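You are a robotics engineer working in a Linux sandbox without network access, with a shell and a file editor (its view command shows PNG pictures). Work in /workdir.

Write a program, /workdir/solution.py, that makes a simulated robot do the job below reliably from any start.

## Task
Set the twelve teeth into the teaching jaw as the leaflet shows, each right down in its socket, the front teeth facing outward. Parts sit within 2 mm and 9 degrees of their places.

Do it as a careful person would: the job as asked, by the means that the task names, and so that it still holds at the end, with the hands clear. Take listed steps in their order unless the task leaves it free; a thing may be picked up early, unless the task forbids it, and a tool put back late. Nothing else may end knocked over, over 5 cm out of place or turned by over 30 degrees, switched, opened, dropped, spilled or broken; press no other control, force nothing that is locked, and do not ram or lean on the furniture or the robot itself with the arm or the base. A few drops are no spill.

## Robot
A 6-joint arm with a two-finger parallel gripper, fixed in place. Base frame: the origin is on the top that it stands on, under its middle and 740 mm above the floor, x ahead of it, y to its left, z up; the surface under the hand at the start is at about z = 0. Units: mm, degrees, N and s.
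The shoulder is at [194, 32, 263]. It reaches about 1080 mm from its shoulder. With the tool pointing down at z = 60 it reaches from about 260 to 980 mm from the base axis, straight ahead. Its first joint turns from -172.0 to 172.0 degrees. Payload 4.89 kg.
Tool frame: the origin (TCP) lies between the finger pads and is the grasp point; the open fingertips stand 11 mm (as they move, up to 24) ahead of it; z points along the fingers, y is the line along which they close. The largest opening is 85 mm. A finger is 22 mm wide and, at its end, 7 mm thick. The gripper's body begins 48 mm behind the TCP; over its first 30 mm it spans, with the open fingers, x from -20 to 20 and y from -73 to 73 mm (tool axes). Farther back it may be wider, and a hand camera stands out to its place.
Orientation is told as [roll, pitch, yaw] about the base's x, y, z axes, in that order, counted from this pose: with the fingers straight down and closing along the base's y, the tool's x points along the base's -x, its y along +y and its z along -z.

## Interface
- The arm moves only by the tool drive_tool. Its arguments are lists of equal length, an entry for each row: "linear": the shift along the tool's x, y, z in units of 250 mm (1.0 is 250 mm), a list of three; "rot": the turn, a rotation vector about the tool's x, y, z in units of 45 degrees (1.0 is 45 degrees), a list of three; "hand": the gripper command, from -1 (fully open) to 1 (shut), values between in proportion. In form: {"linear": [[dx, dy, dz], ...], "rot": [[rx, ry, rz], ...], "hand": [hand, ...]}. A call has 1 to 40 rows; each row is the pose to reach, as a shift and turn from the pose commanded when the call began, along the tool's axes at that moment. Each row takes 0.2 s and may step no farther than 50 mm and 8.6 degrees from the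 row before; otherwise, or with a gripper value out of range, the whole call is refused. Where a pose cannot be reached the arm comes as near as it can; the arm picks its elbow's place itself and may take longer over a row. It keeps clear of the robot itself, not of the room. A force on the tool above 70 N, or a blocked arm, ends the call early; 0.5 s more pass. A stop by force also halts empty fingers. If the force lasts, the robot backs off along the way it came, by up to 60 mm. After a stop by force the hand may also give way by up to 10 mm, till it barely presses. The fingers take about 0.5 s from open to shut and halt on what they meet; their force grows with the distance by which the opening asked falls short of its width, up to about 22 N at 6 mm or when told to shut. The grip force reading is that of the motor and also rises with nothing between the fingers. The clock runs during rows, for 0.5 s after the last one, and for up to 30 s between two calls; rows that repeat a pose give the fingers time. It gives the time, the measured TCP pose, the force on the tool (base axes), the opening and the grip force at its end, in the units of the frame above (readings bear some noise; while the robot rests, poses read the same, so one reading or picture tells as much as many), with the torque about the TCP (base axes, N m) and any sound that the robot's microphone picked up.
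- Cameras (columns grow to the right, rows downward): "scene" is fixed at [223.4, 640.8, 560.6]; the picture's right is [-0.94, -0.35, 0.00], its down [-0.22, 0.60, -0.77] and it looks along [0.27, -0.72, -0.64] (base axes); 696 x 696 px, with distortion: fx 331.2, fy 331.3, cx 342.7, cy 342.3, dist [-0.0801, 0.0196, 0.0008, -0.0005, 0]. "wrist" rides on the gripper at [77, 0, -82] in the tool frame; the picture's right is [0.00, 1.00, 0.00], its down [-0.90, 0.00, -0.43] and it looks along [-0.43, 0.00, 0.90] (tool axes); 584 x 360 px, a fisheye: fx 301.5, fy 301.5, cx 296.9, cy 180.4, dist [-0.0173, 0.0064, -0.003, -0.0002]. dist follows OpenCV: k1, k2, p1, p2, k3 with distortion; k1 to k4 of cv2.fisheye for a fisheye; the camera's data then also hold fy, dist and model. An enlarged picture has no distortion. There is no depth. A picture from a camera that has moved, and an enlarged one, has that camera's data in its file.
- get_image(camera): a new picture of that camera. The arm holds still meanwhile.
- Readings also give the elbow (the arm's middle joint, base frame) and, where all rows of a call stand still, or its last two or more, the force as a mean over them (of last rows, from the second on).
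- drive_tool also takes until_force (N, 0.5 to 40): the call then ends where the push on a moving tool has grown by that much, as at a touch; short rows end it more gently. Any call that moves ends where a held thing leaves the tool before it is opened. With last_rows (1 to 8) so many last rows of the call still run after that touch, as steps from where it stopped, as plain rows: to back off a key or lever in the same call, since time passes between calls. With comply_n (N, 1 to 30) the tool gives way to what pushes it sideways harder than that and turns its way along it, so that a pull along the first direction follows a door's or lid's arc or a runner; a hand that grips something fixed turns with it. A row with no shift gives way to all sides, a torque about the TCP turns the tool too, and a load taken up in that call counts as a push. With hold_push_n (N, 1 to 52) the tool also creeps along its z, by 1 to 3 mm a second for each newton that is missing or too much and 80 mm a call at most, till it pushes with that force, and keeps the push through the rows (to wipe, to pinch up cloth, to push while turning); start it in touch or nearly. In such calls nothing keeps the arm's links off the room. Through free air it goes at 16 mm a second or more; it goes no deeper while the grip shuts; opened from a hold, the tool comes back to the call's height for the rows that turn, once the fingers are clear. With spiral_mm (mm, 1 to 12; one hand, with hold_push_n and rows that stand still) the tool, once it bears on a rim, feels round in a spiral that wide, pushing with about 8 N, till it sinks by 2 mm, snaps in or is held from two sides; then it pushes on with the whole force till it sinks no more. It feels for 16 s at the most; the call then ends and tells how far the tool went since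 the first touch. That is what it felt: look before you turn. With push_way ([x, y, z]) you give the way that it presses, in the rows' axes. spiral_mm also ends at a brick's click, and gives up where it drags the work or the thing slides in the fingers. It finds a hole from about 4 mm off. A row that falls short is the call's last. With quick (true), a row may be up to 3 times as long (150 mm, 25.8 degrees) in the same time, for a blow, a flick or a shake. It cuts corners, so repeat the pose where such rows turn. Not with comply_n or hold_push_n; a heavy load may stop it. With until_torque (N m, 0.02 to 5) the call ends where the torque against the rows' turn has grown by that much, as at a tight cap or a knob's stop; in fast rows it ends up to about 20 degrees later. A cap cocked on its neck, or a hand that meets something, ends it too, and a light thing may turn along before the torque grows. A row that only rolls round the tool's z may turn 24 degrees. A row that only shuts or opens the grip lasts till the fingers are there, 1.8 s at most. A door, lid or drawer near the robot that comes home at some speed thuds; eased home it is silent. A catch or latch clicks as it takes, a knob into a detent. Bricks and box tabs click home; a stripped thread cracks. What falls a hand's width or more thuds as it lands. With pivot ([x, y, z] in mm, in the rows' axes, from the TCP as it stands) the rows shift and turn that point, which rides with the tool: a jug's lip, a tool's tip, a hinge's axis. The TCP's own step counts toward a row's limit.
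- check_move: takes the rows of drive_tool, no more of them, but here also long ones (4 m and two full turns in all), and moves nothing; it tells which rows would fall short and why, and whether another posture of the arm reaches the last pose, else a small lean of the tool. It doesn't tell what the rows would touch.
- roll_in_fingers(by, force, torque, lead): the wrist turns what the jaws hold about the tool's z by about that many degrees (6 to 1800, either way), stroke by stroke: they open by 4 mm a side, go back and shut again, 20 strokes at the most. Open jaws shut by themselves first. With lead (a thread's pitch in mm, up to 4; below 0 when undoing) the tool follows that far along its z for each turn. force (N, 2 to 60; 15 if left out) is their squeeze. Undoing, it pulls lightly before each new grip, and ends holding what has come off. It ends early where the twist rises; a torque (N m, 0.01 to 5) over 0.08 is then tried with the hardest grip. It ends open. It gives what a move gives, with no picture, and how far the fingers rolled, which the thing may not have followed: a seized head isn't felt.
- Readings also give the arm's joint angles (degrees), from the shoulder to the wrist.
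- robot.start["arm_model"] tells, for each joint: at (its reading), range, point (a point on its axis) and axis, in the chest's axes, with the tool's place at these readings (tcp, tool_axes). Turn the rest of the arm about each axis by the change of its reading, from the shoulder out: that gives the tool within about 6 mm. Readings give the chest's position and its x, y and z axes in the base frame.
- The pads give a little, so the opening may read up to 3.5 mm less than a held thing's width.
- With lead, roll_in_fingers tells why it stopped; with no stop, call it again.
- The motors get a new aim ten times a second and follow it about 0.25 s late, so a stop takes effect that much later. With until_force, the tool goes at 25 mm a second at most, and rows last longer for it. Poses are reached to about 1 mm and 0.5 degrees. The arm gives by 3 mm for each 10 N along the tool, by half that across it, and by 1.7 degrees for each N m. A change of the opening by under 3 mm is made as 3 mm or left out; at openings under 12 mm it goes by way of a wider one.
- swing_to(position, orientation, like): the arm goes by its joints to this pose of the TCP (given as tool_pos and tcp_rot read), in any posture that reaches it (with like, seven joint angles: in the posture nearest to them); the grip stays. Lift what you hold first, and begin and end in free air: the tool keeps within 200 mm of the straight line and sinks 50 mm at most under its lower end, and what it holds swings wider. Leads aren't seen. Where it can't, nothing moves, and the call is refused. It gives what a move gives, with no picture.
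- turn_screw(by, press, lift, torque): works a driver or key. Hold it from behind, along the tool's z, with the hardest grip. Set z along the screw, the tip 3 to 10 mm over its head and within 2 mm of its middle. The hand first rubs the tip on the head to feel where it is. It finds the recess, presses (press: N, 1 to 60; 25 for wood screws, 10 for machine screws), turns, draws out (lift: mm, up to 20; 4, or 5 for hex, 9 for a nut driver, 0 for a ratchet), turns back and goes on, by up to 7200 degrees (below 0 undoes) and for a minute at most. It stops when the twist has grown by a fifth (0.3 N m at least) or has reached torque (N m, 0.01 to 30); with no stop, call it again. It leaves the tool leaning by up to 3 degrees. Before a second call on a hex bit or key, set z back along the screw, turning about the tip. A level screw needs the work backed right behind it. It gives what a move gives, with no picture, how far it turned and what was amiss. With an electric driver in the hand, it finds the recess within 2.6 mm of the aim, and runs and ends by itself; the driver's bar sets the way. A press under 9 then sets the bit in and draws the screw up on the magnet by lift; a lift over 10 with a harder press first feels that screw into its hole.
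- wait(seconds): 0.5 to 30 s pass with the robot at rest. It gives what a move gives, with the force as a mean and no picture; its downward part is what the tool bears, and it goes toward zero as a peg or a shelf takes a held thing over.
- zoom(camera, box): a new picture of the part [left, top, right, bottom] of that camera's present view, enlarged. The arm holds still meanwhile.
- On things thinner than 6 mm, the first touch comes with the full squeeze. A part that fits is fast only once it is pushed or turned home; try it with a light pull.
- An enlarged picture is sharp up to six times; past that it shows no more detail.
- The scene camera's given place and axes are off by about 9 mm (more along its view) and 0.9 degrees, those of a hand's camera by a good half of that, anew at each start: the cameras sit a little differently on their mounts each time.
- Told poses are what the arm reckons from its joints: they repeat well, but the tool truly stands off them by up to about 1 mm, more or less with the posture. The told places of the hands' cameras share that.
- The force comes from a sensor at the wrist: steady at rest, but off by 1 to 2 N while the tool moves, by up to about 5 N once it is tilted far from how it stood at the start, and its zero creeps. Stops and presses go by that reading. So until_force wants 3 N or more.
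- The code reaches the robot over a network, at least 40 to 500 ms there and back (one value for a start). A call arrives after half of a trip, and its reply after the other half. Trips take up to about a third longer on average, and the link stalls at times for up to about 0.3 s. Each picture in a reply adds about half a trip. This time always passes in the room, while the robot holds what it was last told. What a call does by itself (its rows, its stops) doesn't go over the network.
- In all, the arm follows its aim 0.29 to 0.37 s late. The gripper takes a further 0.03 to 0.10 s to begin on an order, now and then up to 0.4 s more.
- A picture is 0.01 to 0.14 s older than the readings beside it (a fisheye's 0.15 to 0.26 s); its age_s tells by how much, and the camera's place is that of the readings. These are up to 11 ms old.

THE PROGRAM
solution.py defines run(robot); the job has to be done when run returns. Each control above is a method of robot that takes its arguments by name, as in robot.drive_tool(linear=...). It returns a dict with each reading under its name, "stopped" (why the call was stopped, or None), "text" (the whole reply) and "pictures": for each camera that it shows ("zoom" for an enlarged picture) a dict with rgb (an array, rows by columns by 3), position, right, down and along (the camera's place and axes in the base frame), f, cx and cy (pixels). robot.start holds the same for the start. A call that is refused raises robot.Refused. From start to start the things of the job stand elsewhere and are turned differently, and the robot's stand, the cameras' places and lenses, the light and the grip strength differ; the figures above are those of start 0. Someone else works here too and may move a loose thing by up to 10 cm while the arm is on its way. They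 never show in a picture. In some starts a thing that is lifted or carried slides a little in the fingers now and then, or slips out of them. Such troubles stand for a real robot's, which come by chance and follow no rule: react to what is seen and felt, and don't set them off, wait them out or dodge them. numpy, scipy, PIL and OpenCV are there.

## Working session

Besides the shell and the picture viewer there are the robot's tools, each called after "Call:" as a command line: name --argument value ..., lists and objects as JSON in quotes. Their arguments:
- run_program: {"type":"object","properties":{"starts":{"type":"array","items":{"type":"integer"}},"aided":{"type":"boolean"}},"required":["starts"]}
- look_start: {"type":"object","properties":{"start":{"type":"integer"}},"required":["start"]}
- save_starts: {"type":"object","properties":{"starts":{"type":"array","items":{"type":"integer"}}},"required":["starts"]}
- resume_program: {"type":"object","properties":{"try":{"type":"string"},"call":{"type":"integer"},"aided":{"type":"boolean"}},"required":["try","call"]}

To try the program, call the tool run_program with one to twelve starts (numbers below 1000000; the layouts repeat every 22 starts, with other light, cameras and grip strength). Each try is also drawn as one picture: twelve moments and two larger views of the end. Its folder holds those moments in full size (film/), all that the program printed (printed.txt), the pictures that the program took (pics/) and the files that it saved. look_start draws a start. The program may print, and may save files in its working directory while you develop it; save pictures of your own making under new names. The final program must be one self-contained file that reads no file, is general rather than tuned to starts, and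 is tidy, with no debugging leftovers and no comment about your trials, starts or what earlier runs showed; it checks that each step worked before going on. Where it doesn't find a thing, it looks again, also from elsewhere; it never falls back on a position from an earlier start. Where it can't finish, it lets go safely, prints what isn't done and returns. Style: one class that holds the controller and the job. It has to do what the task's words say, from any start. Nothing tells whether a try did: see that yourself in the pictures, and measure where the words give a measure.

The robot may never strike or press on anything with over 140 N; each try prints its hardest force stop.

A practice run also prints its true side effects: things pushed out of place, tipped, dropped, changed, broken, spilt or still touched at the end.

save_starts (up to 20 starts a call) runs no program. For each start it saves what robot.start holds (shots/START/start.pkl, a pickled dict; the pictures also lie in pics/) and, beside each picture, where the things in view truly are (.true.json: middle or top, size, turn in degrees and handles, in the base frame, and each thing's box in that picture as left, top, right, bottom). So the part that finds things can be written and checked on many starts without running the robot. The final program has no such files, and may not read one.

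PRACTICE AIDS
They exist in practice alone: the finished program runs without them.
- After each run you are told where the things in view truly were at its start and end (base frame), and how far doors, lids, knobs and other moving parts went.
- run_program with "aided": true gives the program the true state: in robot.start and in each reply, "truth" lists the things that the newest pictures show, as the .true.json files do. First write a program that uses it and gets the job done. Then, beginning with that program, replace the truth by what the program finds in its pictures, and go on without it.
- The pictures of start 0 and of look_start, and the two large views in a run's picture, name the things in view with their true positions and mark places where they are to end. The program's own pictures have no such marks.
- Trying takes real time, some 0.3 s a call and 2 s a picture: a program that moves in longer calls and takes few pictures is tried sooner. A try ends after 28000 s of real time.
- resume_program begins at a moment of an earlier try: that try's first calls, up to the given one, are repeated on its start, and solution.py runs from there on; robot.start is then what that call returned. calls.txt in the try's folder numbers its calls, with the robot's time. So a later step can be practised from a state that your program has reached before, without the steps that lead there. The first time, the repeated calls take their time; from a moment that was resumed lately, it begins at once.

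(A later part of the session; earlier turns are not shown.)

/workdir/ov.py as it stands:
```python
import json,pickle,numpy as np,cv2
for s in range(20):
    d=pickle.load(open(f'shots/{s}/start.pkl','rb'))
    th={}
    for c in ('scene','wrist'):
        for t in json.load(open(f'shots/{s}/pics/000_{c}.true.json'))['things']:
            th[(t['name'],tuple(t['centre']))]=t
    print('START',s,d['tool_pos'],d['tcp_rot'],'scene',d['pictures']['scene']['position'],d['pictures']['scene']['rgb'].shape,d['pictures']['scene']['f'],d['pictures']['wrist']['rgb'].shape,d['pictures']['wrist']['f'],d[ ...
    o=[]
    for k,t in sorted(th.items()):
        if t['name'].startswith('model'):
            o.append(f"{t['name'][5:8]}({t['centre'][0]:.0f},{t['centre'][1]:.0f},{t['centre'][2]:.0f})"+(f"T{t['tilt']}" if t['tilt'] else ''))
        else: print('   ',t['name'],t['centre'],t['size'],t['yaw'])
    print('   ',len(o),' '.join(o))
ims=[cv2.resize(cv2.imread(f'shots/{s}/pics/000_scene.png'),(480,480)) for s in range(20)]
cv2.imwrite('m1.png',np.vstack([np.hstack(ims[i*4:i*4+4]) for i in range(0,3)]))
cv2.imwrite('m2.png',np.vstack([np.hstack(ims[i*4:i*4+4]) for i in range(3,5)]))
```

Call:
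run_program --starts '[1]' --aided true

```text
start 1: the program ran to its end; ended at 7 s after 8 calls; force stops 0; side effects: none; picture: runs/003_start1/film.png
truly, at the start (base frame, mm): teaching jaw middle [427.0, -299.0, 43.0], turned 171.0 degrees; model incisor middle [804.0, -435.0, 24.0], turned -107.0 degrees; model incisor middle [697.0, -430.0, 36.0], turned 146.0 degrees; model incisor middle [744.0, -266.0, 36.0], turned -74.0 degrees; model incisor middle [644.0, -209.0, 24.0], turned -70.0 degrees; model canine middle [81.0, -292.0, 27.0], turned -122.0 degrees; model canine middle [338.0, -414.0, 27.0], turned 3.0 degrees; model premolar middle [200.0, -180.0, 34.0], turned 23.0 degrees; model premolar middle [831.0, -332.0, 22.0], turned -100.0 degrees; model premolar middle [142.0, -370.0, 34.0], turned 104.0 degrees; model premolar middle [255.0, -199.0, 34.0], turned -151.0 degrees; model molar middle [561.0, -150.0, 22.0], turned -11.0 degrees; model molar middle [238.0, -407.0, 17.0], turned -36.0 degrees; tooth board middle [426.0, -302.0, 14.0], turned 171.0 degrees
truly, at the end (base frame, mm): teaching jaw middle [427.0, -299.0, 43.0], turned 171.0 degrees; model incisor middle [804.0, -435.0, 24.0], turned -107.0 degrees; model incisor middle [697.0, -430.0, 36.0], turned 146.0 degrees; model incisor middle [744.0, -266.0, 36.0], turned -74.0 degrees; model incisor middle [644.0, -209.0, 24.0], turned -70.0 degrees; model canine middle [81.0, -292.0, 27.0], turned -122.0 degrees; model canine middle [338.0, -414.0, 27.0], turned 3.0 degrees; model premolar middle [200.0, -180.0, 34.0], turned 23.0 degrees; model premolar middle [831.0, -332.0, 22.0], turned -100.0 degrees; model premolar middle [142.0, -370.0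, 34.0], turned 104.0 degrees; model premolar middle [255.0, -199.0, 34.0], turned -151.0 degrees; model molar middle [561.0, -150.0, 22.0], turned -11.0 degrees; model molar middle [238.0, -407.0, 17.0], turned -36.0 degrees; tooth board middle [426.0, -302.0, 14.0], turned 171.0 degrees; leaflet middle [421.0, -559.0, 133.0], turned 169.0 degrees
]}, {'name': 'model premolar', 'centre': [255.0, -199.0, 34.0], 'size': [20.0, 23.0, 45.0], 'yaw': -151.0, 'tilt': 0, 'foot_top_z': [12.0, 57.0]}, {'name': 'model molar', 'centre': [561.0, -150.0, 22.0], 'size': [32.0, 30.0, 43.0], 'yaw': -11.0, 'tilt': 0, 'foot_top_z': [0.0, 43.0]}, {'name': 'model molar', 'centre': [238.0, -407.0, 17.0], 'size': [32.0, 30.0, 43.0], 'yaw': -36.0, 'tilt': 87, 'foot_top_z': [-6.0, 40.0]}, {'name': 'tooth board', 'centre': [426.0, -302.0, 14.0], 'size': [660.0, 220.0, 28.0], 'yaw': 171.0, 'tilt': 0, 'foot_top_z': [0.0, 28.0]}]
{'position': array([ 224.7, -494.4,  558.3]), 'right': array([ 0.7677, -0.6409,  0.    ]), 'down': array([-0.5259, -0.63  , -0.5714]), 'along': array([ 0.3662,  0.4386, -0.8207]), 'f': 1643.9, 'cx': 211.3, 'cy': 11.2, 'age_s': 0.103, 'rgb': (696, 696, 3)}
time_s: 3.2
tool_pos: [399.7, -299.2, 199.6]
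tcp_rot: [0.0, 0.0, 0.0]
ft_force: [0.2, 0.1, 0.3]
mean force: [-0.11, -0.32, 0.02]
ft_torque: [-0.02, 0.03, 0.01]
opening: 85.2
grasp_force: 0.1
joint angles: [-58.6, 3.6, 0.0, 125.2, 128.8, 90.0, -58.6]
elbow: [80.1, -18.9, 687.0]
joints allow a turn about the tool's z of: [230.0, -110.0]
chest position: [0.1, -0.1, 263.0]
chest axes: [[1.0, 0.0, 0.0], [0.0, 1.0, 0.0], [0.0, 0.0, 1.0]] dict_keys(['stopped', 'text', 'time_s', 'tool_pos', 'tcp_rot', 'ft_force', 'mean force', 'ft_torque', 'opening', 'grasp_force', 'joint angles', 'elbow', "joints allow a turn about the tool's z of", 'chest position', 'chest axes', 'truth', 'pictures']) dict_keys([])
taken
{'position': array([ 323.1, -298.6,  280.9]), 'right': array([-1.0e-04,  1.0e+00,  1.7e-03]), 'down': array([ 9.026e-01, -6.000e-04,  4.304e-01]), 'along': array([ 0.4304,  0.0017, -0.9026]), 'f': 522.7, 'cx': 309.0, 'cy': 382.6, 'age_s': 0.198, 'rgb': (584, 584, 3)}
{'position': array([ 323.1, -298.6,  280.9]), 'right': array([-1.0e-04,  1.0e+00,  1.7e-03]), 'down': array([ 9.026e-01, -6.000e-04,  4.304e-01]), 'along': array([ 0.4304,  0.0017, -0.9026]), 'f': 1699.8, 'cx': 273.2, 'cy': 471.0, 'age_s': 0.217, 'rgb': (584, 584, 3)}
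time_s: 6.8
tool_pos: [399.8, -299.1, 199.5]
tcp_rot: [0.0, 0.0, 0.0]
ft_force: [0.1, 0.3, 0.1]
mean force: [0.14, 0.24, 0.05]
ft_torque: [-0.05, 0.02, 0.01]
opening: 0.0
grasp_force: 22.7
joint angles: [-58.6, 3.6, 0.0, 125.2, 128.8, 90.0, -58.6]
elbow: [80.1, -18.9, 687.0]
joints allow a turn about the tool's z of: [230.0, -110.0]
chest position: [0.1, -0.1, 263.0]
chest axes: [[1.0, 0.0, 0.0], [0.0, 1.0, 0.0], [0.0, 0.0, 1.0]]
```

Call:
save_starts --starts '[20,21,22,23,36]'

```text
shots/20: start.pkl, pics/000_scene.true.json, pics/000_wrist.true.json
shots/21: start.pkl, pics/000_scene.true.json, pics/000_wrist.true.json
shots/22: start.pkl, pics/000_scene.true.json, pics/000_wrist.true.json
shots/23: start.pkl, pics/000_scene.true.json, pics/000_wrist.true.json
shots/36: start.pkl, pics/000_scene.true.json, pics/000_wrist.true.json
```

```bash
cd /workdir; ls -R runs/003_start1; cat runs/003_start1/calls.txt; sed -i 's/for s in range(20):/for s in (20,21,22,23,36):/; /^ims/d; /imwrite/d' ov.py; python3 ov.py; python3 -c "
import json
for s in (0,22,1,23,14,36):
    print(s,[(t['name'][-6:],t['centre'],t['yaw'],t['tilt']) for t in json.load(open(f'shots/{s}/pics/000_scene.true.json'))['things']][:7])
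"
```

```text
runs/003_start1:
calls.txt
film
film.png
log.pkl
pics
printed.txt
solution.py

runs/003_start1/film:
00_0s.png
01_0s.png
02_0s.png
03_7s.png
04_7s.png
05_7s.png
06_7s.png
07_7s.png
08_7s.png
09_7s.png
10_7s.png
11_7s.png

runs/003_start1/pics:
000_scene.json
000_scene.png
000_wrist.json
000_wrist.png
001_zoom.json
001_zoom.png
002_zoom.json
002_zoom.png
004_wrist.json
004_wrist.png
005_zoom.json
005_zoom.png
006_zoom.json
006_zoom.png
009_wrist.json
009_wrist.png
1 0.2 s zoom
2 0.6 s zoom
3 3.2 s drive_tool
4 3.6 s get_image
5 4.1 s zoom
6 4.6 s zoom
7 6.8 s drive_tool
8 7.2 s get_image
START 20 [97.3, -522.9, 315.0] [0.0, 0.0, 0.0] scene [ 398.2 -499.2  716.2] (696, 696, 3) 287.1 (360, 584, 3) 301.5 fisheye
    leaflet [422.0, -686.0, 133.0] [420.0, 193.0, 265.0] 171.0
    teaching jaw [443.0, -385.0, 43.0] [216.0, 190.0, 61.0] -20.0
    12  ca(193,-506,10)T83  ca(296,-275,39)  in(441,-520,24)  in(662,-324,24)  in(765,-504,24)  in(818,-473,24)  mo(248,-241,34)  mo(686,-322,13)T82  pr(96,-328,22)  pr(267,-449,34)  pr(273,-394,34)  pr(802,-533,22)
START 21 [610.9, 91.5, 301.0] [0.0, 0.0, 0.0] scene [  57.3 -496.1  559.1] (696, 696, 3) 280.4 (360, 584, 3) 301.5 fisheye
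    teaching jaw [504.0, -232.0, 43.0] [216.0, 190.0, 61.0] 125.0
    12  ca(276,-374,39)  ca(292,-196,39)  in(744,-445,24)  in(805,-437,24)  in(809,-195,24)  in(849,-302,24)  mo(108,-385,14)T79  mo(858,-321,14)T79  pr(165,-310,34)  pr(238,-420,22)  pr(378,-416,22)  pr(495,-426,22)
START 22 [506.0, 65.4, 283.7] [0.0, 0.0, 0.1] scene [  58.8 -496.   560.4] (696, 696, 3) 381.2 (360, 584, 3) 301.5 fisheye
    teaching jaw [587.0, -146.0, 43.0] [216.0, 190.0, 61.0] -166.0
    tooth board [588.0, -149.0, 14.0] [660.0, 220.0, 28.0] -166.0
    12  ca(277,-133,39)  ca(441,-30,9)T81  in(751,-189,36)  in(904,49,24)  in(938,-117,24)  in(939,-183,24)  mo(448,-293,34)  mo(793,-230,22)  pr(171,-233,8)T81  pr(366,-314,34)  pr(575,6,22)  pr(799,-3,34)
START 23 [382.5, -420.5, 313.1] [-0.1, 0.0, 0.0] scene [398.8 488.8 562.8] (696, 696, 3) 320.8 (360, 584, 3) 301.5 fisheye
    leaflet [421.0, -559.0, 133.0] [420.0, 193.0, 265.0] 169.0
    teaching jaw [427.0, -299.0, 43.0] [216.0, 190.0, 61.0] 171.0
    tooth board [426.0, -302.0, 14.0] [660.0, 220.0, 28.0] 171.0
    12  ca(81,-292,27)  ca(338,-414,27)  in(644,-209,24)  in(697,-430,36)  in(744,-266,36)  in(804,-435,24)  mo(238,-407,17)T87  mo(561,-150,22)  pr(142,-370,34)  pr(200,-180,34)  pr(255,-199,34)  pr(831,-332,22)
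START 36 [587.0, -199.1, 286.2] [0.0, 0.0, 0.0] scene [ 402.8 -493.2  558.3] (696, 696, 3) 329.5 (360, 584, 3) 301.5 fisheye
    teaching jaw [470.0, -355.0, 43.0] [216.0, 190.0, 61.0] -166.0
    tooth board [473.0, -319.0, 14.0] [660.0, 220.0, 28.0] 171.0
    12  ca(115,-357,27)  ca(250,-151,27)  in(696,-255,36)  in(777,-242,24)  in(810,-431,24)  in(844,-294,24)  mo(119,-281,22)  mo(741,-558,22)T179  pr(177,-377,34)  pr(302,-328,34)  pr(402,-186,22)  pr(596,-205,22)
0 [('ng jaw', [587.0, -146.0, 43.0], -166.0, 0), ('ncisor', [751.0, -189.0, 36.0], -64.0, 0), ('ncisor', [939.0, -183.0, 24.0], 95.0, 0), ('ncisor', [904.0, 49.0, 24.0], -58.0, 0), ('ncisor', [938.0, -117.0, 24.0], -146.0, 0), ('canine', [277.0, -133.0, 39.0], 179.0, 0), ('canine', [441.0, -30.0, 9.0], 62.0, 81)]
22 [('ng jaw', [587.0, -146.0, 43.0], -166.0, 0), ('ncisor', [751.0, -189.0, 36.0], -64.0, 0), ('ncisor', [939.0, -183.0, 24.0], 95.0, 0), ('ncisor', [904.0, 49.0, 24.0], -58.0, 0), ('ncisor', [938.0, -117.0, 24.0], -146.0, 0), ('canine', [277.0, -133.0, 39.0], 179.0, 0), ('canine', [441.0, -30.0, 9.0], 62.0, 81)]
1 [('ng jaw', [427.0, -299.0, 43.0], 171.0, 0), ('ncisor', [804.0, -435.0, 24.0], -107.0, 0), ('ncisor', [697.0, -430.0, 36.0], 146.0, 0), ('ncisor', [744.0, -266.0, 36.0], -74.0, 0), ('ncisor', [644.0, -209.0, 24.0], -70.0, 0), ('canine', [81.0, -292.0, 27.0], -122.0, 0), ('canine', [338.0, -414.0, 27.0], 3.0, 0)]
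23 [('ng jaw', [427.0, -299.0, 43.0], 171.0, 0), ('ncisor', [804.0, -435.0, 24.0], -107.0, 0), ('ncisor', [697.0, -430.0, 36.0], 146.0, 0), ('ncisor', [744.0, -266.0, 36.0], -74.0, 0), ('ncisor', [644.0, -209.0, 24.0], -70.0, 0), ('canine', [81.0, -292.0, 27.0], -122.0, 0), ('canine', [338.0, -414.0, 27.0], 3.0, 0)]
14 [('ng jaw', [470.0, -355.0, 43.0], -166.0, 0), ('ncisor', [844.0, -293.0, 24.0], -84.0, 0), ('ncisor', [810.0, -431.0, 24.0], 56.0, 0), ('ncisor', [778.0, -241.0, 24.0], -115.0, 0), ('ncisor', [696.0, -255.0, 36.0], 111.0, 0), ('canine', [250.0, -151.0, 27.0], -23.0, 0), ('canine', [115.0, -357.0, 27.0], -5.0, 0)]
36 [('ng jaw', [470.0, -355.0, 43.0], -166.0, 0), ('ncisor', [844.0, -294.0, 24.0], -84.0, 0), ('ncisor', [810.0, -431.0, 24.0], 56.0, 0), ('ncisor', [777.0, -242.0, 24.0], -115.0, 0), ('ncisor', [696.0, -255.0, 36.0], 111.0, 0), ('canine', [250.0, -151.0, 27.0], -23.0, 0), ('canine', [115.0, -357.0, 27.0], -5.0, 0)]
```

View /workdir/runs/003_start1/pics/001_zoom.png

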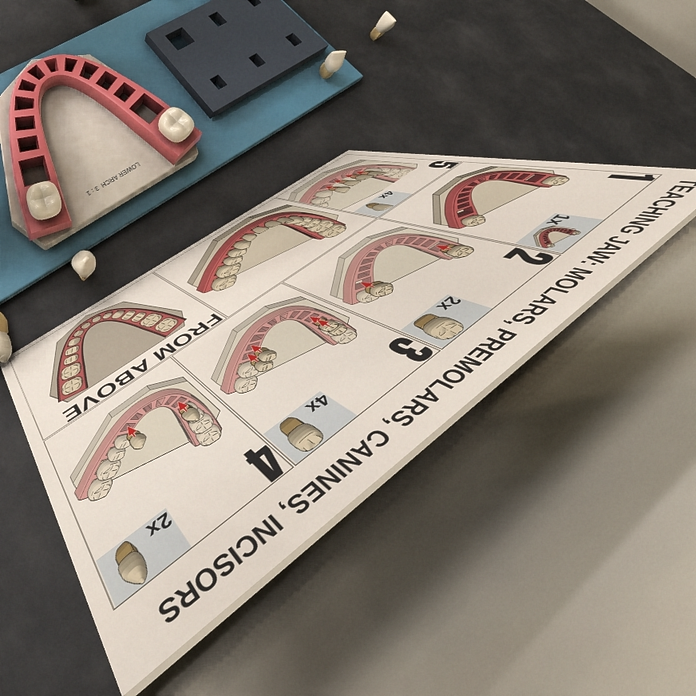

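View /workdir/runs/003_start1/pics/002_zoom.png

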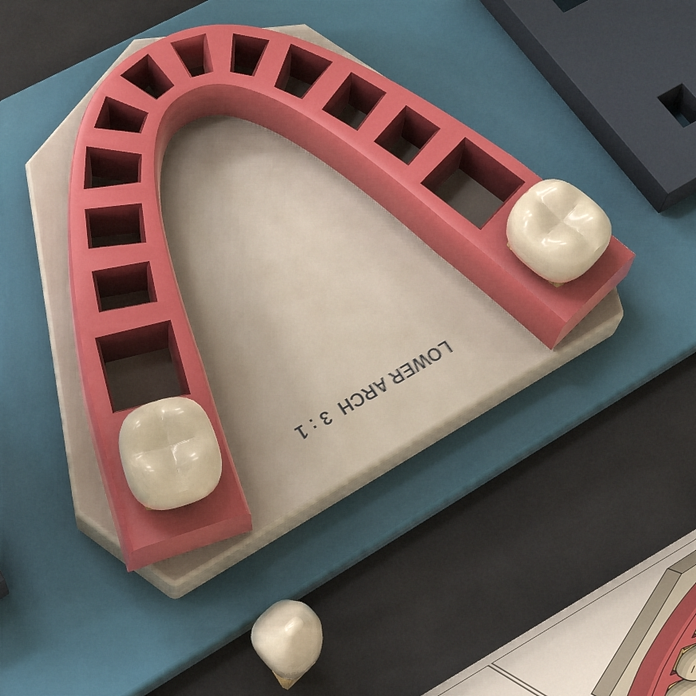

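```bash
cd /workdir/runs/003_start1/pics; python3 -c "
import cv2,numpy as np
a=[cv2.imread(f) for f in ['004_wrist.png','009_wrist.png','005_zoom.png','006_zoom.png']]
cv2.imwrite('/workdir/m1.png',np.vstack([np.hstack(a[:2]),np.hstack(a[2:])]))"; head -c 1500 ../printed.txt
```

```text
dict_keys(['stopped', 'text', 'time_s', 'tool_pos', 'tcp_rot', 'ft_force', 'ft_torque', 'opening', 'grasp_force', 'joint angles', 'elbow', 'chest position', 'chest axes', 'truth', 'pictures', 'arm_model'])
1.66 times; it has an f, cx and cy of its own
{'position': array([ 224.7, -494.4,  558.3]), 'right': array([ 0.7677, -0.6409,  0.    ]), 'down': array([-0.5259, -0.63  , -0.5714]), 'along': array([ 0.3662,  0.4386, -0.8207]), 'f': 559.5, 'cx': 57.8, 'cy': 49.9, 'age_s': 0.064, 'rgb': (696, 696, 3)}
[{'name': 'teaching jaw', 'centre': [427.0, -299.0, 43.0], 'size': [216.0, 190.0, 61.0], 'yaw': 171.0, 'tilt': 0, 'foot_top_z': [12.0, 73.0]}, {'name': 'model incisor', 'centre': [804.0, -435.0, 24.0], 'size': [17.0, 17.0, 48.0], 'yaw': -107.0, 'tilt': 0, 'foot_top_z': [0.0, 48.0]}, {'name': 'model incisor', 'centre': [697.0, -430.0, 36.0], 'size': [17.0, 17.0, 48.0], 'yaw': 146.0, 'tilt': 0, 'foot_top_z': [12.0, 60.0]}, {'name': 'model incisor', 'centre': [744.0, -266.0, 36.0], 'size': [17.0, 17.0, 48.0], 'yaw': -74.0, 'tilt': 0, 'foot_top_z': [12.0, 60.0]}, {'name': 'model incisor', 'centre': [644.0, -209.0, 24.0], 'size': [17.0, 17.0, 48.0], 'yaw': -70.0, 'tilt': 0, 'foot_top_z': [0.0, 48.0]}, {'name': 'model canine', 'centre': [81.0, -292.0, 27.0], 'size': [20.0, 21.0, 53.0], 'yaw': -122.0, 'tilt': 0, 'foot_top_z': [0.0, 53.0]}, {'name': 'model canine', 'centre': [338.0, -414.0, 27.0], 'size': [20.0, 21.0, 53.0], 'yaw': 3.0, 'tilt': 0, 'foot_top_z': [0.0, 53.0]}, {'name': 'mo
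```

View /workdir/m1.png

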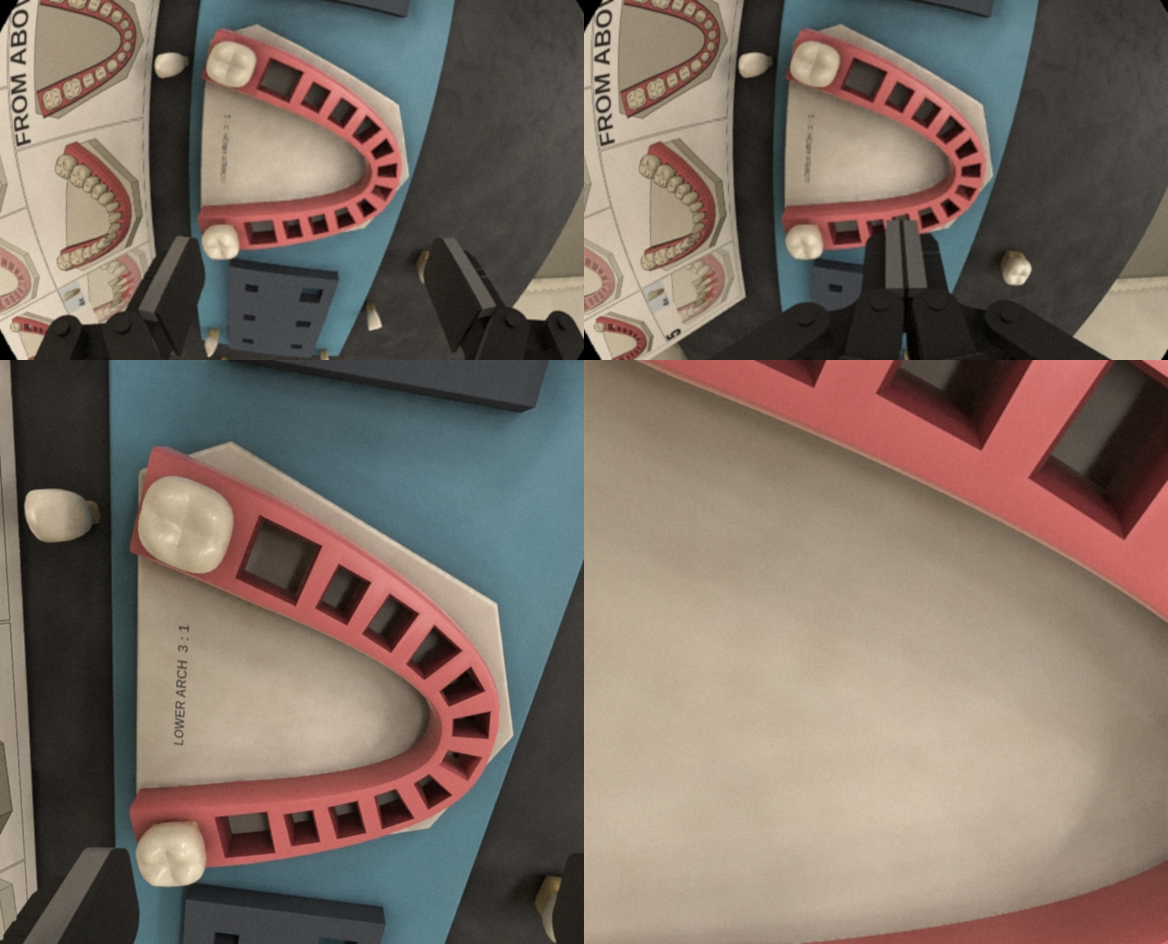

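View /workdir/runs/003_start1/film.png

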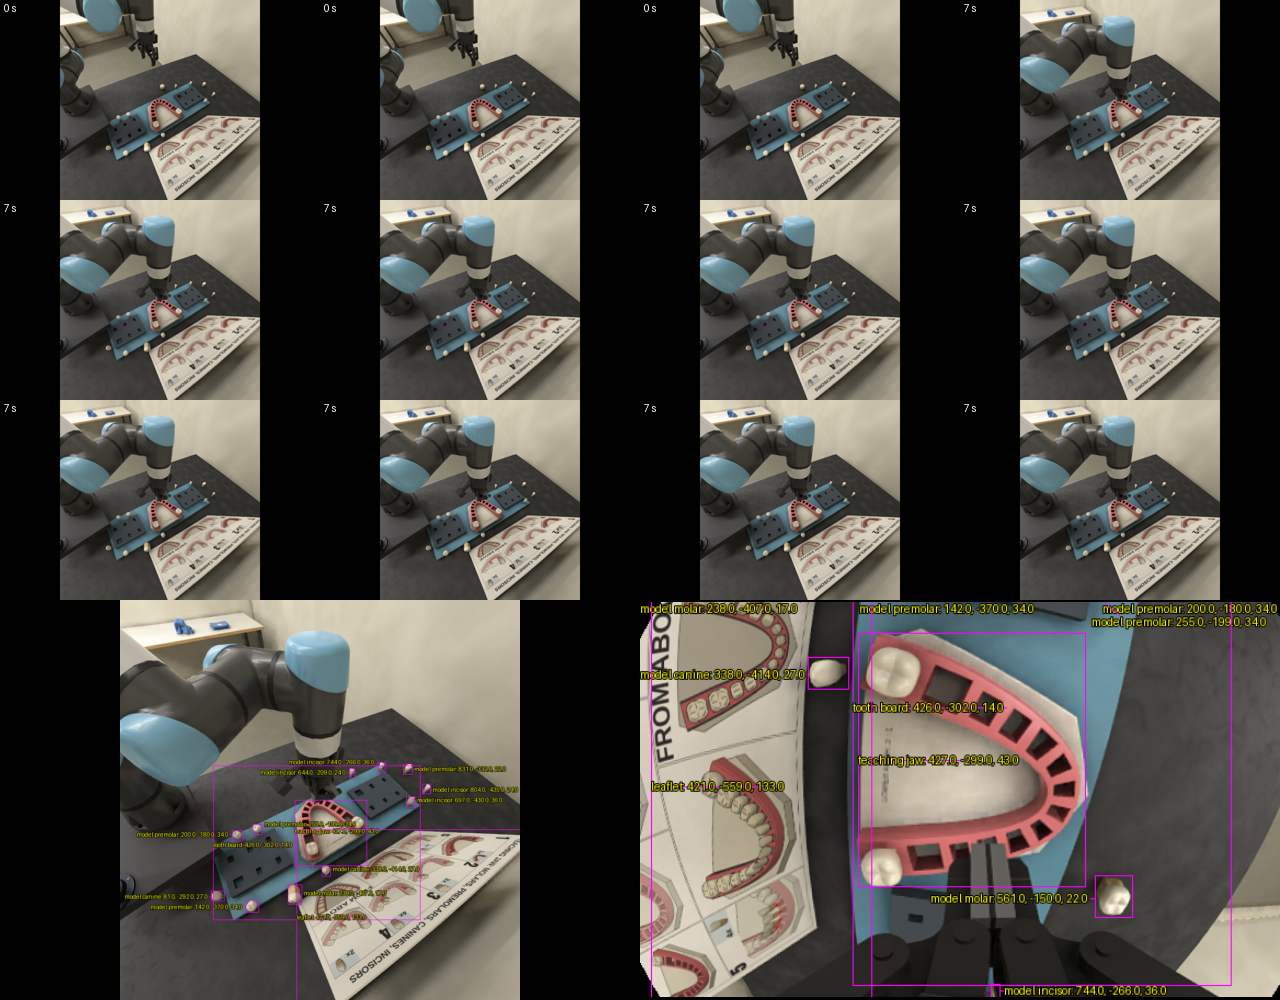

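```bash
mkdir -p /workdir/dev; cd /workdir; cat > dev/xlib.py <<'E'
import numpy as np, pickle, time
from scipy.spatial.transform import Rotation as Ro
R0=np.diag([-1.,1,-1]); Z=np.array([0,0,1.])
def Rof(rpy): return Ro.from_euler('xyz',rpy,degrees=True).as_matrix()@R0
def rv(a,deg): return Ro.from_rotvec(np.array(a,float)*deg,degrees=True).as_matrix()
def unit(v): v=np.array(v,float); return v/np.linalg.norm(v)
CP=np.array([77.,0,-82]); CR=np.array([[0,1,0],[-.9028,0,-.43],[-.43,0,.9028]]).T
def ik(p,R):
    z=R[:,2]; w=p-242*z-np.array([60,0,263.])
    r=np.hypot(w[0],w[1])
    if r<140: return None
    q1=np.arctan2(w[1],w[0])-np.arcsin(134/r)
    u=np.array([np.cos(q1),np.sin(q1),0]); v=np.cross(Z,u)
    de=np.arcsin(np.clip(-z@v,-1,1)); ph=np.arctan2(-z@u,-z[2])
    e=np.cos(ph)*u-np.sin(ph)*Z
    a=w@u-100*np.cos(ph); b=w[2]+100*np.sin(ph)
    c=(a*a+b*b-425**2-392**2)/(2*425*392)
    if abs(c)>1: return None
    q4=np.arccos(c); q2=np.arctan2(a,b)-np.arctan2(392*np.sin(q4),425+392*c)
    q7=np.arctan2(np.cross(-e,R[:,0])@z,-e@R[:,0])
    return np.degrees([q1,q2,0,q4,q2+q4-ph,de+np.pi/2,q7])
def fk(q):
    q=np.radians(q); u=np.array([np.cos(q[0]),np.sin(q[0]),0]); v=np.cross(Z,u); ph=q[1]+q[3]-q[4]
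    e=np.cos(ph)*u-np.sin(ph)*Z; n=np.sin(ph)*u+np.cos(ph)*Z; de=q[5]-np.pi/2
    z=-n*np.cos(de)-v*np.sin(de); x=rv(z,np.degrees(q[6]))@-e
    p=np.array([60,0,263.])+134*v+u*(425*np.sin(q[1])+392*np.sin(q[1]+q[3]))+Z*(425*np.cos(q[1])+392*np.cos(q[1]+q[3]))+100*e+242*z
    return p,np.c_[x,np.cross(z,x),z]
class X:
    def __init__(s,r):
        s.r=r; s.p=np.array(r.start['tool_pos']); s.R=Rof(r.start['tcp_rot']); s.h=-1; s.log=[]; s.o=r.start
    def rows(s,P,**k):
        o=s.r.drive_tool(linear=[(s.R.T@(p-s.p)/250).tolist() for p,R in P],rot=[(Ro.from_matrix(s.R.T@R).as_rotvec(degrees=True)/45).tolist() for p,R in P],hand=[s.h]*len(P),**k)
        s.p,s.R=P[-1]; s.o=o
        if o['stopped']:
            print('STOP',o['stopped']); s.p=np.array(o['tool_pos']); s.R=Rof(o['tcp_rot'])
        return o
    def go(s,p,R,h=None,step=40,hold=2,**k):
        if h is not None: s.h=h
        p=np.array(p,float); d=p-s.p; w=Ro.from_matrix(s.R.T@R).as_rotvec(degrees=True)
        n=max(1,int(np.ceil(max(np.linalg.norm(d)/step,np.linalg.norm(w)/8))))
        P=[(s.p+d*(i+1)/n,s.R@rv(w,(i+1)/n)) for i in range(n)]; P+=[P[-1]]*hold
        for i in range(0,len(P),40): o=s.rows(P[i:i+40],**k)
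        return o
    def goj(s,p,R,zmin=0):
        q0=ik(s.p,s.R); q1=ik(np.array(p,float),R)
        F=[fk(q0+(q1-q0)*t) for t in np.linspace(0,1,400)]
        F=[(s.p+(p-s.p)*t+Z*zmin*np.sin(np.pi*t),f[1]) for f,t in zip(F,np.linspace(0,1,400))]
        P=[];last=F[0]
        for f in F:
            if np.linalg.norm(f[0]-last[0])>40 or np.degrees(Ro.from_matrix(last[1].T@f[1]).magnitude())>7: P.append(f); last=f
        P+=[F[-1]]*3
        for i in range(0,len(P),20): o=s.rows(P[i:i+20])
        return o
    def view(s,t,az,el,dist):
        # camera looks at t, along azimuth az, el degrees from straight down
        R=rv(Z,az)@rv([0,1,0],-(el-25.47))@R0
        p=np.array(t)-dist*(R@CR[:,2])-R@CP
        q=ik(p,R)
        if q is None or abs(q[6])>172 or q[3]>155 or q[3]<10: print('skip',az,el,q); return False
        o=s.goj(p,R,20)
        e=np.linalg.norm(np.array(o['tool_pos'])-p)
        if e>3: print('short',az,el,e,o['text'][:300]); s.p=np.array(o['tool_pos']); s.R=Rof(o['tcp_rot'])
        return True
    def zoom(s,t,half,tag):
        c=(s.R@CR).T@(np.array(t)-s.p-s.R@CP); d=np.linalg.norm(c)
        th=np.arccos(c[2]/d); r=301.5*th*(1-.0173*th*th); uv=np.array([296.9,180.4])+r*c[:2]/max(1e-6,np.hypot(*c[:2])); h=301.5*half/d
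        box=[max(0,uv[0]-h),max(0,uv[1]-h),min(584,uv[0]+h),min(360,uv[1]+h)]
        o=s.r.zoom(camera='wrist',box=[int(b) for b in box])
        pic=o['pictures']['zoom']
        s.log.append(dict(tag=tag,t=np.array(t),pic=pic,p=np.array(s.o['tool_pos']),rpy=s.o['tcp_rot'],cp=s.p,cR=s.R,opening=s.o['opening'],truth=o.get('truth'),q=s.o['joint angles'],box=box))
        return o
    def save(s): pickle.dump(s.log,open('log.pkl','wb'))
E
cat > dev/e1.py <<'E'
def run(robot):
    x=X(robot)
    T=robot.start['truth']
    jaw=[t for t in T if t['name']=='teaching jaw'][0]; c=np.array(jaw['centre'])
    tg={427:[('mo',(561,-150,22)),('in',(644,-209,24))],470:[('pr',(596,-205,22))],577:[('ca',(659,-63,27))]}[int(c[0])]
    try:
        for az,el,d in [(-30,25,260),(-90,5,260),(-90,40,260),(-150,25,260),(150,20,280),(90,10,280),(30,20,280),(-60,45,260),(-120,45,260)]:
            if x.view(c,az,el,d): x.zoom(c,115,('jaw',az,el))
        for n,t in tg:
            for el,azs in ((2,(0,-90)),(35,range(-200,160,60)),(68,range(130,-220,-30))):
                for az in azs:
                    if x.view(t,az,el,179): x.zoom(t,35,(n,az,el))
            x.view(t,0,25,250)
    finally: x.save()
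E
cat dev/xlib.py dev/e1.py > solution.py; python3 -c "
from solution import *
print(ik(np.array([290.1,-383.5,312.1]),R0), fk([-58.6, 3.6, 0.0, 125.2, 128.8, 90.0, -58.6]))"
```

```text
[-76.47099022  -5.73942057   0.         115.38169901 109.64227843
  90.         -76.47099022] (array([ 399.54911163, -299.07780091,  199.53266553]), array([[-1.00000000e+00,  7.21904837e-17, -0.00000000e+00],
       [ 7.21904837e-17,  1.00000000e+00, -0.00000000e+00],
       [ 0.00000000e+00, -0.00000000e+00, -1.00000000e+00]]))
```

Call:
run_program --starts '[1,14,2]' --aided true

```text
start 1: the program ran to its end; ended at 179 s after 100 calls; force stops 0; side effects: none; picture: runs/005_start1/film.png
truly, at the start (base frame, mm): teaching jaw middle [427.0, -299.0, 43.0], turned 171.0 degrees; model incisor middle [804.0, -435.0, 24.0], turned -107.0 degrees; model incisor middle [697.0, -430.0, 36.0], turned 146.0 degrees; model incisor middle [744.0, -266.0, 36.0], turned -74.0 degrees; model incisor middle [644.0, -209.0, 24.0], turned -70.0 degrees; model canine middle [81.0, -292.0, 27.0], turned -122.0 degrees; model canine middle [338.0, -414.0, 27.0], turned 3.0 degrees; model premolar middle [200.0, -180.0, 34.0], turned 23.0 degrees; model premolar middle [831.0, -332.0, 22.0], turned -100.0 degrees; model premolar middle [142.0, -370.0, 34.0], turned 104.0 degrees; model premolar middle [255.0, -199.0, 34.0], turned -151.0 degrees; model molar middle [561.0, -150.0, 22.0], turned -11.0 degrees; model molar middle [238.0, -407.0, 17.0], turned -36.0 degrees; tooth board middle [426.0, -302.0, 14.0], turned 171.0 degrees
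truly, at the end (base frame, mm): teaching jaw middle [427.0, -299.0, 43.0], turned 171.0 degrees; model incisor middle [804.0, -435.0, 24.0], turned -107.0 degrees; model incisor middle [697.0, -430.0, 36.0], turned 146.0 degrees; model incisor middle [744.0, -266.0, 36.0], turned -74.0 degrees; model incisor middle [644.0, -209.0, 24.0], turned -70.0 degrees; model canine middle [81.0, -292.0, 27.0], turned -122.0 degrees; model canine middle [338.0, -414.0, 27.0], turned 3.0 degrees; model premolar middle [200.0, -180.0, 34.0], turned 23.0 degrees; model premolar middle [831.0, -332.0, 22.0], turned -100.0 degrees; model premolar middle [142.0, -370.0, 34.0], turned 104.0 degrees; model premolar middle [255.0, -199.0, 34.0], turned -151.0 degrees; model molar middle [561.0, -150.0, 22.0], turned -11.0 degrees; model molar middle [238.0, -407.0, 17.0], turned -36.0 degrees; tooth board middle [426.0, -302.0, 14.0], turned 171.0 degrees; leaflet middle [421.0, -559.0, 133.0], turned 169.0 degrees
skip -200 68 [-28.07748605  49.66844484   0.          73.03906402  80.46195752
  95.45033534 174.02946464]
skip -200 68 [-28.97658689  63.62486114   0.          44.76133133  66.20772623
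  96.05442638 173.36016589]

start 14: the program ran to its end; ended at 113 s after 60 calls; force stops 0; side effects: none; picture: runs/005_start14/film.png
truly, at the start (base frame, mm): teaching jaw middle [470.0, -355.0, 43.0], turned -166.0 degrees; model incisor middle [844.0, -293.0, 24.0], turned -84.0 degrees; model incisor middle [810.0, -431.0, 24.0], turned 56.0 degrees; model incisor middle [778.0, -241.0, 24.0], turned -115.0 degrees; model incisor middle [696.0, -255.0, 36.0], turned 111.0 degrees; model canine middle [250.0, -151.0, 27.0], turned -23.0 degrees; model canine middle [115.0, -357.0, 27.0], turned -5.0 degrees; model premolar middle [302.0, -328.0, 34.0], turned 171.0 degrees; model premolar middle [596.0, -205.0, 22.0], turned -56.0 degrees; model premolar middle [402.0, -186.0, 22.0], turned -103.0 degrees; model premolar middle [177.0, -377.0, 34.0], turned 71.0 degrees; model molar middle [741.0, -557.0, 22.0], turned -172.0 degrees; model molar middle [119.0, -281.0, 22.0], turned 121.0 degrees; leaflet middle [397.0, -607.0, 133.0], turned 172.0 degrees; tooth board middle [473.0, -319.0, 14.0], turned 171.0 degrees
truly, at the end (base frame, mm): teaching jaw middle [470.0, -355.0, 43.0], turned -166.0 degrees; model incisor middle [844.0, -293.0, 24.0], turned -84.0 degrees; model incisor middle [810.0, -431.0, 24.0], turned 56.0 degrees; model incisor middle [778.0, -241.0, 24.0], turned -115.0 degrees; model incisor middle [696.0, -255.0, 36.0], turned 111.0 degrees; model canine middle [250.0, -151.0, 27.0], turned -23.0 degrees; model canine middle [115.0, -357.0, 27.0], turned -5.0 degrees; model premolar middle [302.0, -328.0, 34.0], turned 171.0 degrees; model premolar middle [596.0, -205.0, 22.0], turned -56.0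 degrees; model premolar middle [402.0, -186.0, 22.0], turned -103.0 degrees; model premolar middle [177.0, -377.0, 34.0], turned 71.0 degrees; model molar middle [741.0, -557.0, 22.0], turned -172.0 degrees; model molar middle [119.0, -281.0, 22.0], turned 121.0 degrees; tooth board middle [473.0, -319.0, 14.0], turned 171.0 degrees; leaflet middle [397.0, -607.0, 133.0], turned 172.0 degrees
skip -200 68 [-30.42507519  56.31438429   0.          59.82850505  74.08761143
  97.02587696 172.27868326]

start 2: the program ran to its end; ended at 121 s after 58 calls; force stops 0; side effects: none; picture: runs/005_start2/film.png
truly, at the start (base frame, mm): teaching jaw middle [577.0, -262.0, 43.0], turned 165.0 degrees; model incisor middle [834.0, -385.0, 6.0], turned 44.0 degrees; model incisor middle [647.0, -102.0, 36.0], turned -1.0 degrees; model incisor middle [937.0, -136.0, 24.0], turned 113.0 degrees; model incisor middle [737.0, -82.0, 36.0], turned -3.0 degrees; model canine middle [242.0, -315.0, 27.0], turned 94.0 degrees; model canine middle [659.0, -63.0, 27.0], turned 90.0 degrees; model premolar middle [275.0, -370.0, 22.0], turned -166.0 degrees; model premolar middle [850.0, -97.0, 34.0], turned 130.0 degrees; model premolar middle [213.0, -265.0, 22.0], turned 53.0 degrees; model premolar middle [378.0, -307.0, 34.0], turned 33.0 degrees; model molar middle [801.0, -49.0, 22.0], turned 160.0 degrees; model molar middle [334.0, -110.0, 22.0], turned 90.0 degrees; leaflet middle [606.0, -499.0, 133.0], turned -173.0 degrees; tooth board middle [570.0, -208.0, 14.0], turned -173.0 degrees
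truly, at the end (base frame, mm): teaching jaw middle [577.0, -262.0, 43.0], turned 165.0 degrees; model incisor middle [834.0, -385.0, 6.0], turned 44.0 degrees; model incisor middle [647.0, -102.0, 36.0], turned -1.0 degrees; model incisor middle [937.0, -136.0, 24.0], turned 113.0 degrees; model incisor middle [737.0, -82.0, 36.0], turned -3.0 degrees; model canine middle [242.0, -315.0, 27.0], turned 94.0 degrees; model canine middle [659.0, -63.0, 27.0], turned 90.0 degrees; model premolar middle [275.0, -370.0, 22.0], turned -166.0 degrees; model premolar middle [850.0, -97.0, 34.0], turned 130.0 degrees; model premolar middle [213.0, -265.0, 22.0], turned 53.0 degrees; model premolar middle [378.0, -307.0, 34.0], turned 33.0 degrees; model molar middle [801.0, -49.0, 22.0], turned 160.0 degrees; model molar middle [334.0, -110.0, 22.0], turned 90.0 degrees; tooth board middle [570.0, -208.0, 14.0], turned -173.0 degrees; leaflet middle [606.0, -499.0, 133.0], turned -173.0 degrees
skip -200 35 [ -18.95355509   34.60686937    0.           95.41408356  120.4925132
   89.82675576 -178.96799388]
skip -200 68 [ -19.16718074   59.59216399    0.           52.35412177   69.41930097
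   89.43704481 -179.38625617]
```

```bash
ls /workdir/runs
```

```text
002_start1
003_start1
005_start1
005_start14
005_start2
```

```bash
cd /workdir; cat > dev/mont.py <<'E'
import pickle,cv2,numpy as np
def mont(ims,n,sz,out,labels=None):
    I=[]
    for i,a in enumerate(ims):
        a=cv2.resize(np.ascontiguousarray(a),(sz,int(sz*a.shape[0]/a.shape[1])),interpolation=cv2.INTER_AREA)
        b=np.zeros((sz,sz,3),np.uint8); b[:min(sz,a.shape[0])]=a[:sz]
        if labels: cv2.putText(b,str(labels[i]),(2,14),0,0.45,(0,255,0),1)
        I.append(b)
    while len(I)%n: I.append(I[0]*0)
    cv2.imwrite(out,np.vstack([np.hstack(I[i:i+n]) for i in range(0,len(I),n)])[...,::-1])
E
python3 - <<'E'
import sys; sys.path.insert(0,'dev')
from mont import *
L=sum([pickle.load(open(f'runs/005_start{s}/log.pkl','rb')) for s in (1,14,2)],[])
for nm,out in ((('in','ca'),'m1.png'),(('pr','mo'),'m2.png')):
    S=[l for l in L if l['tag'][0] in nm]
    mont([l['pic']['rgb'][80:-80,80:-80] for l in S],8,230,out,[l['tag'] for l in S])
E
```

```text
(no output)
```

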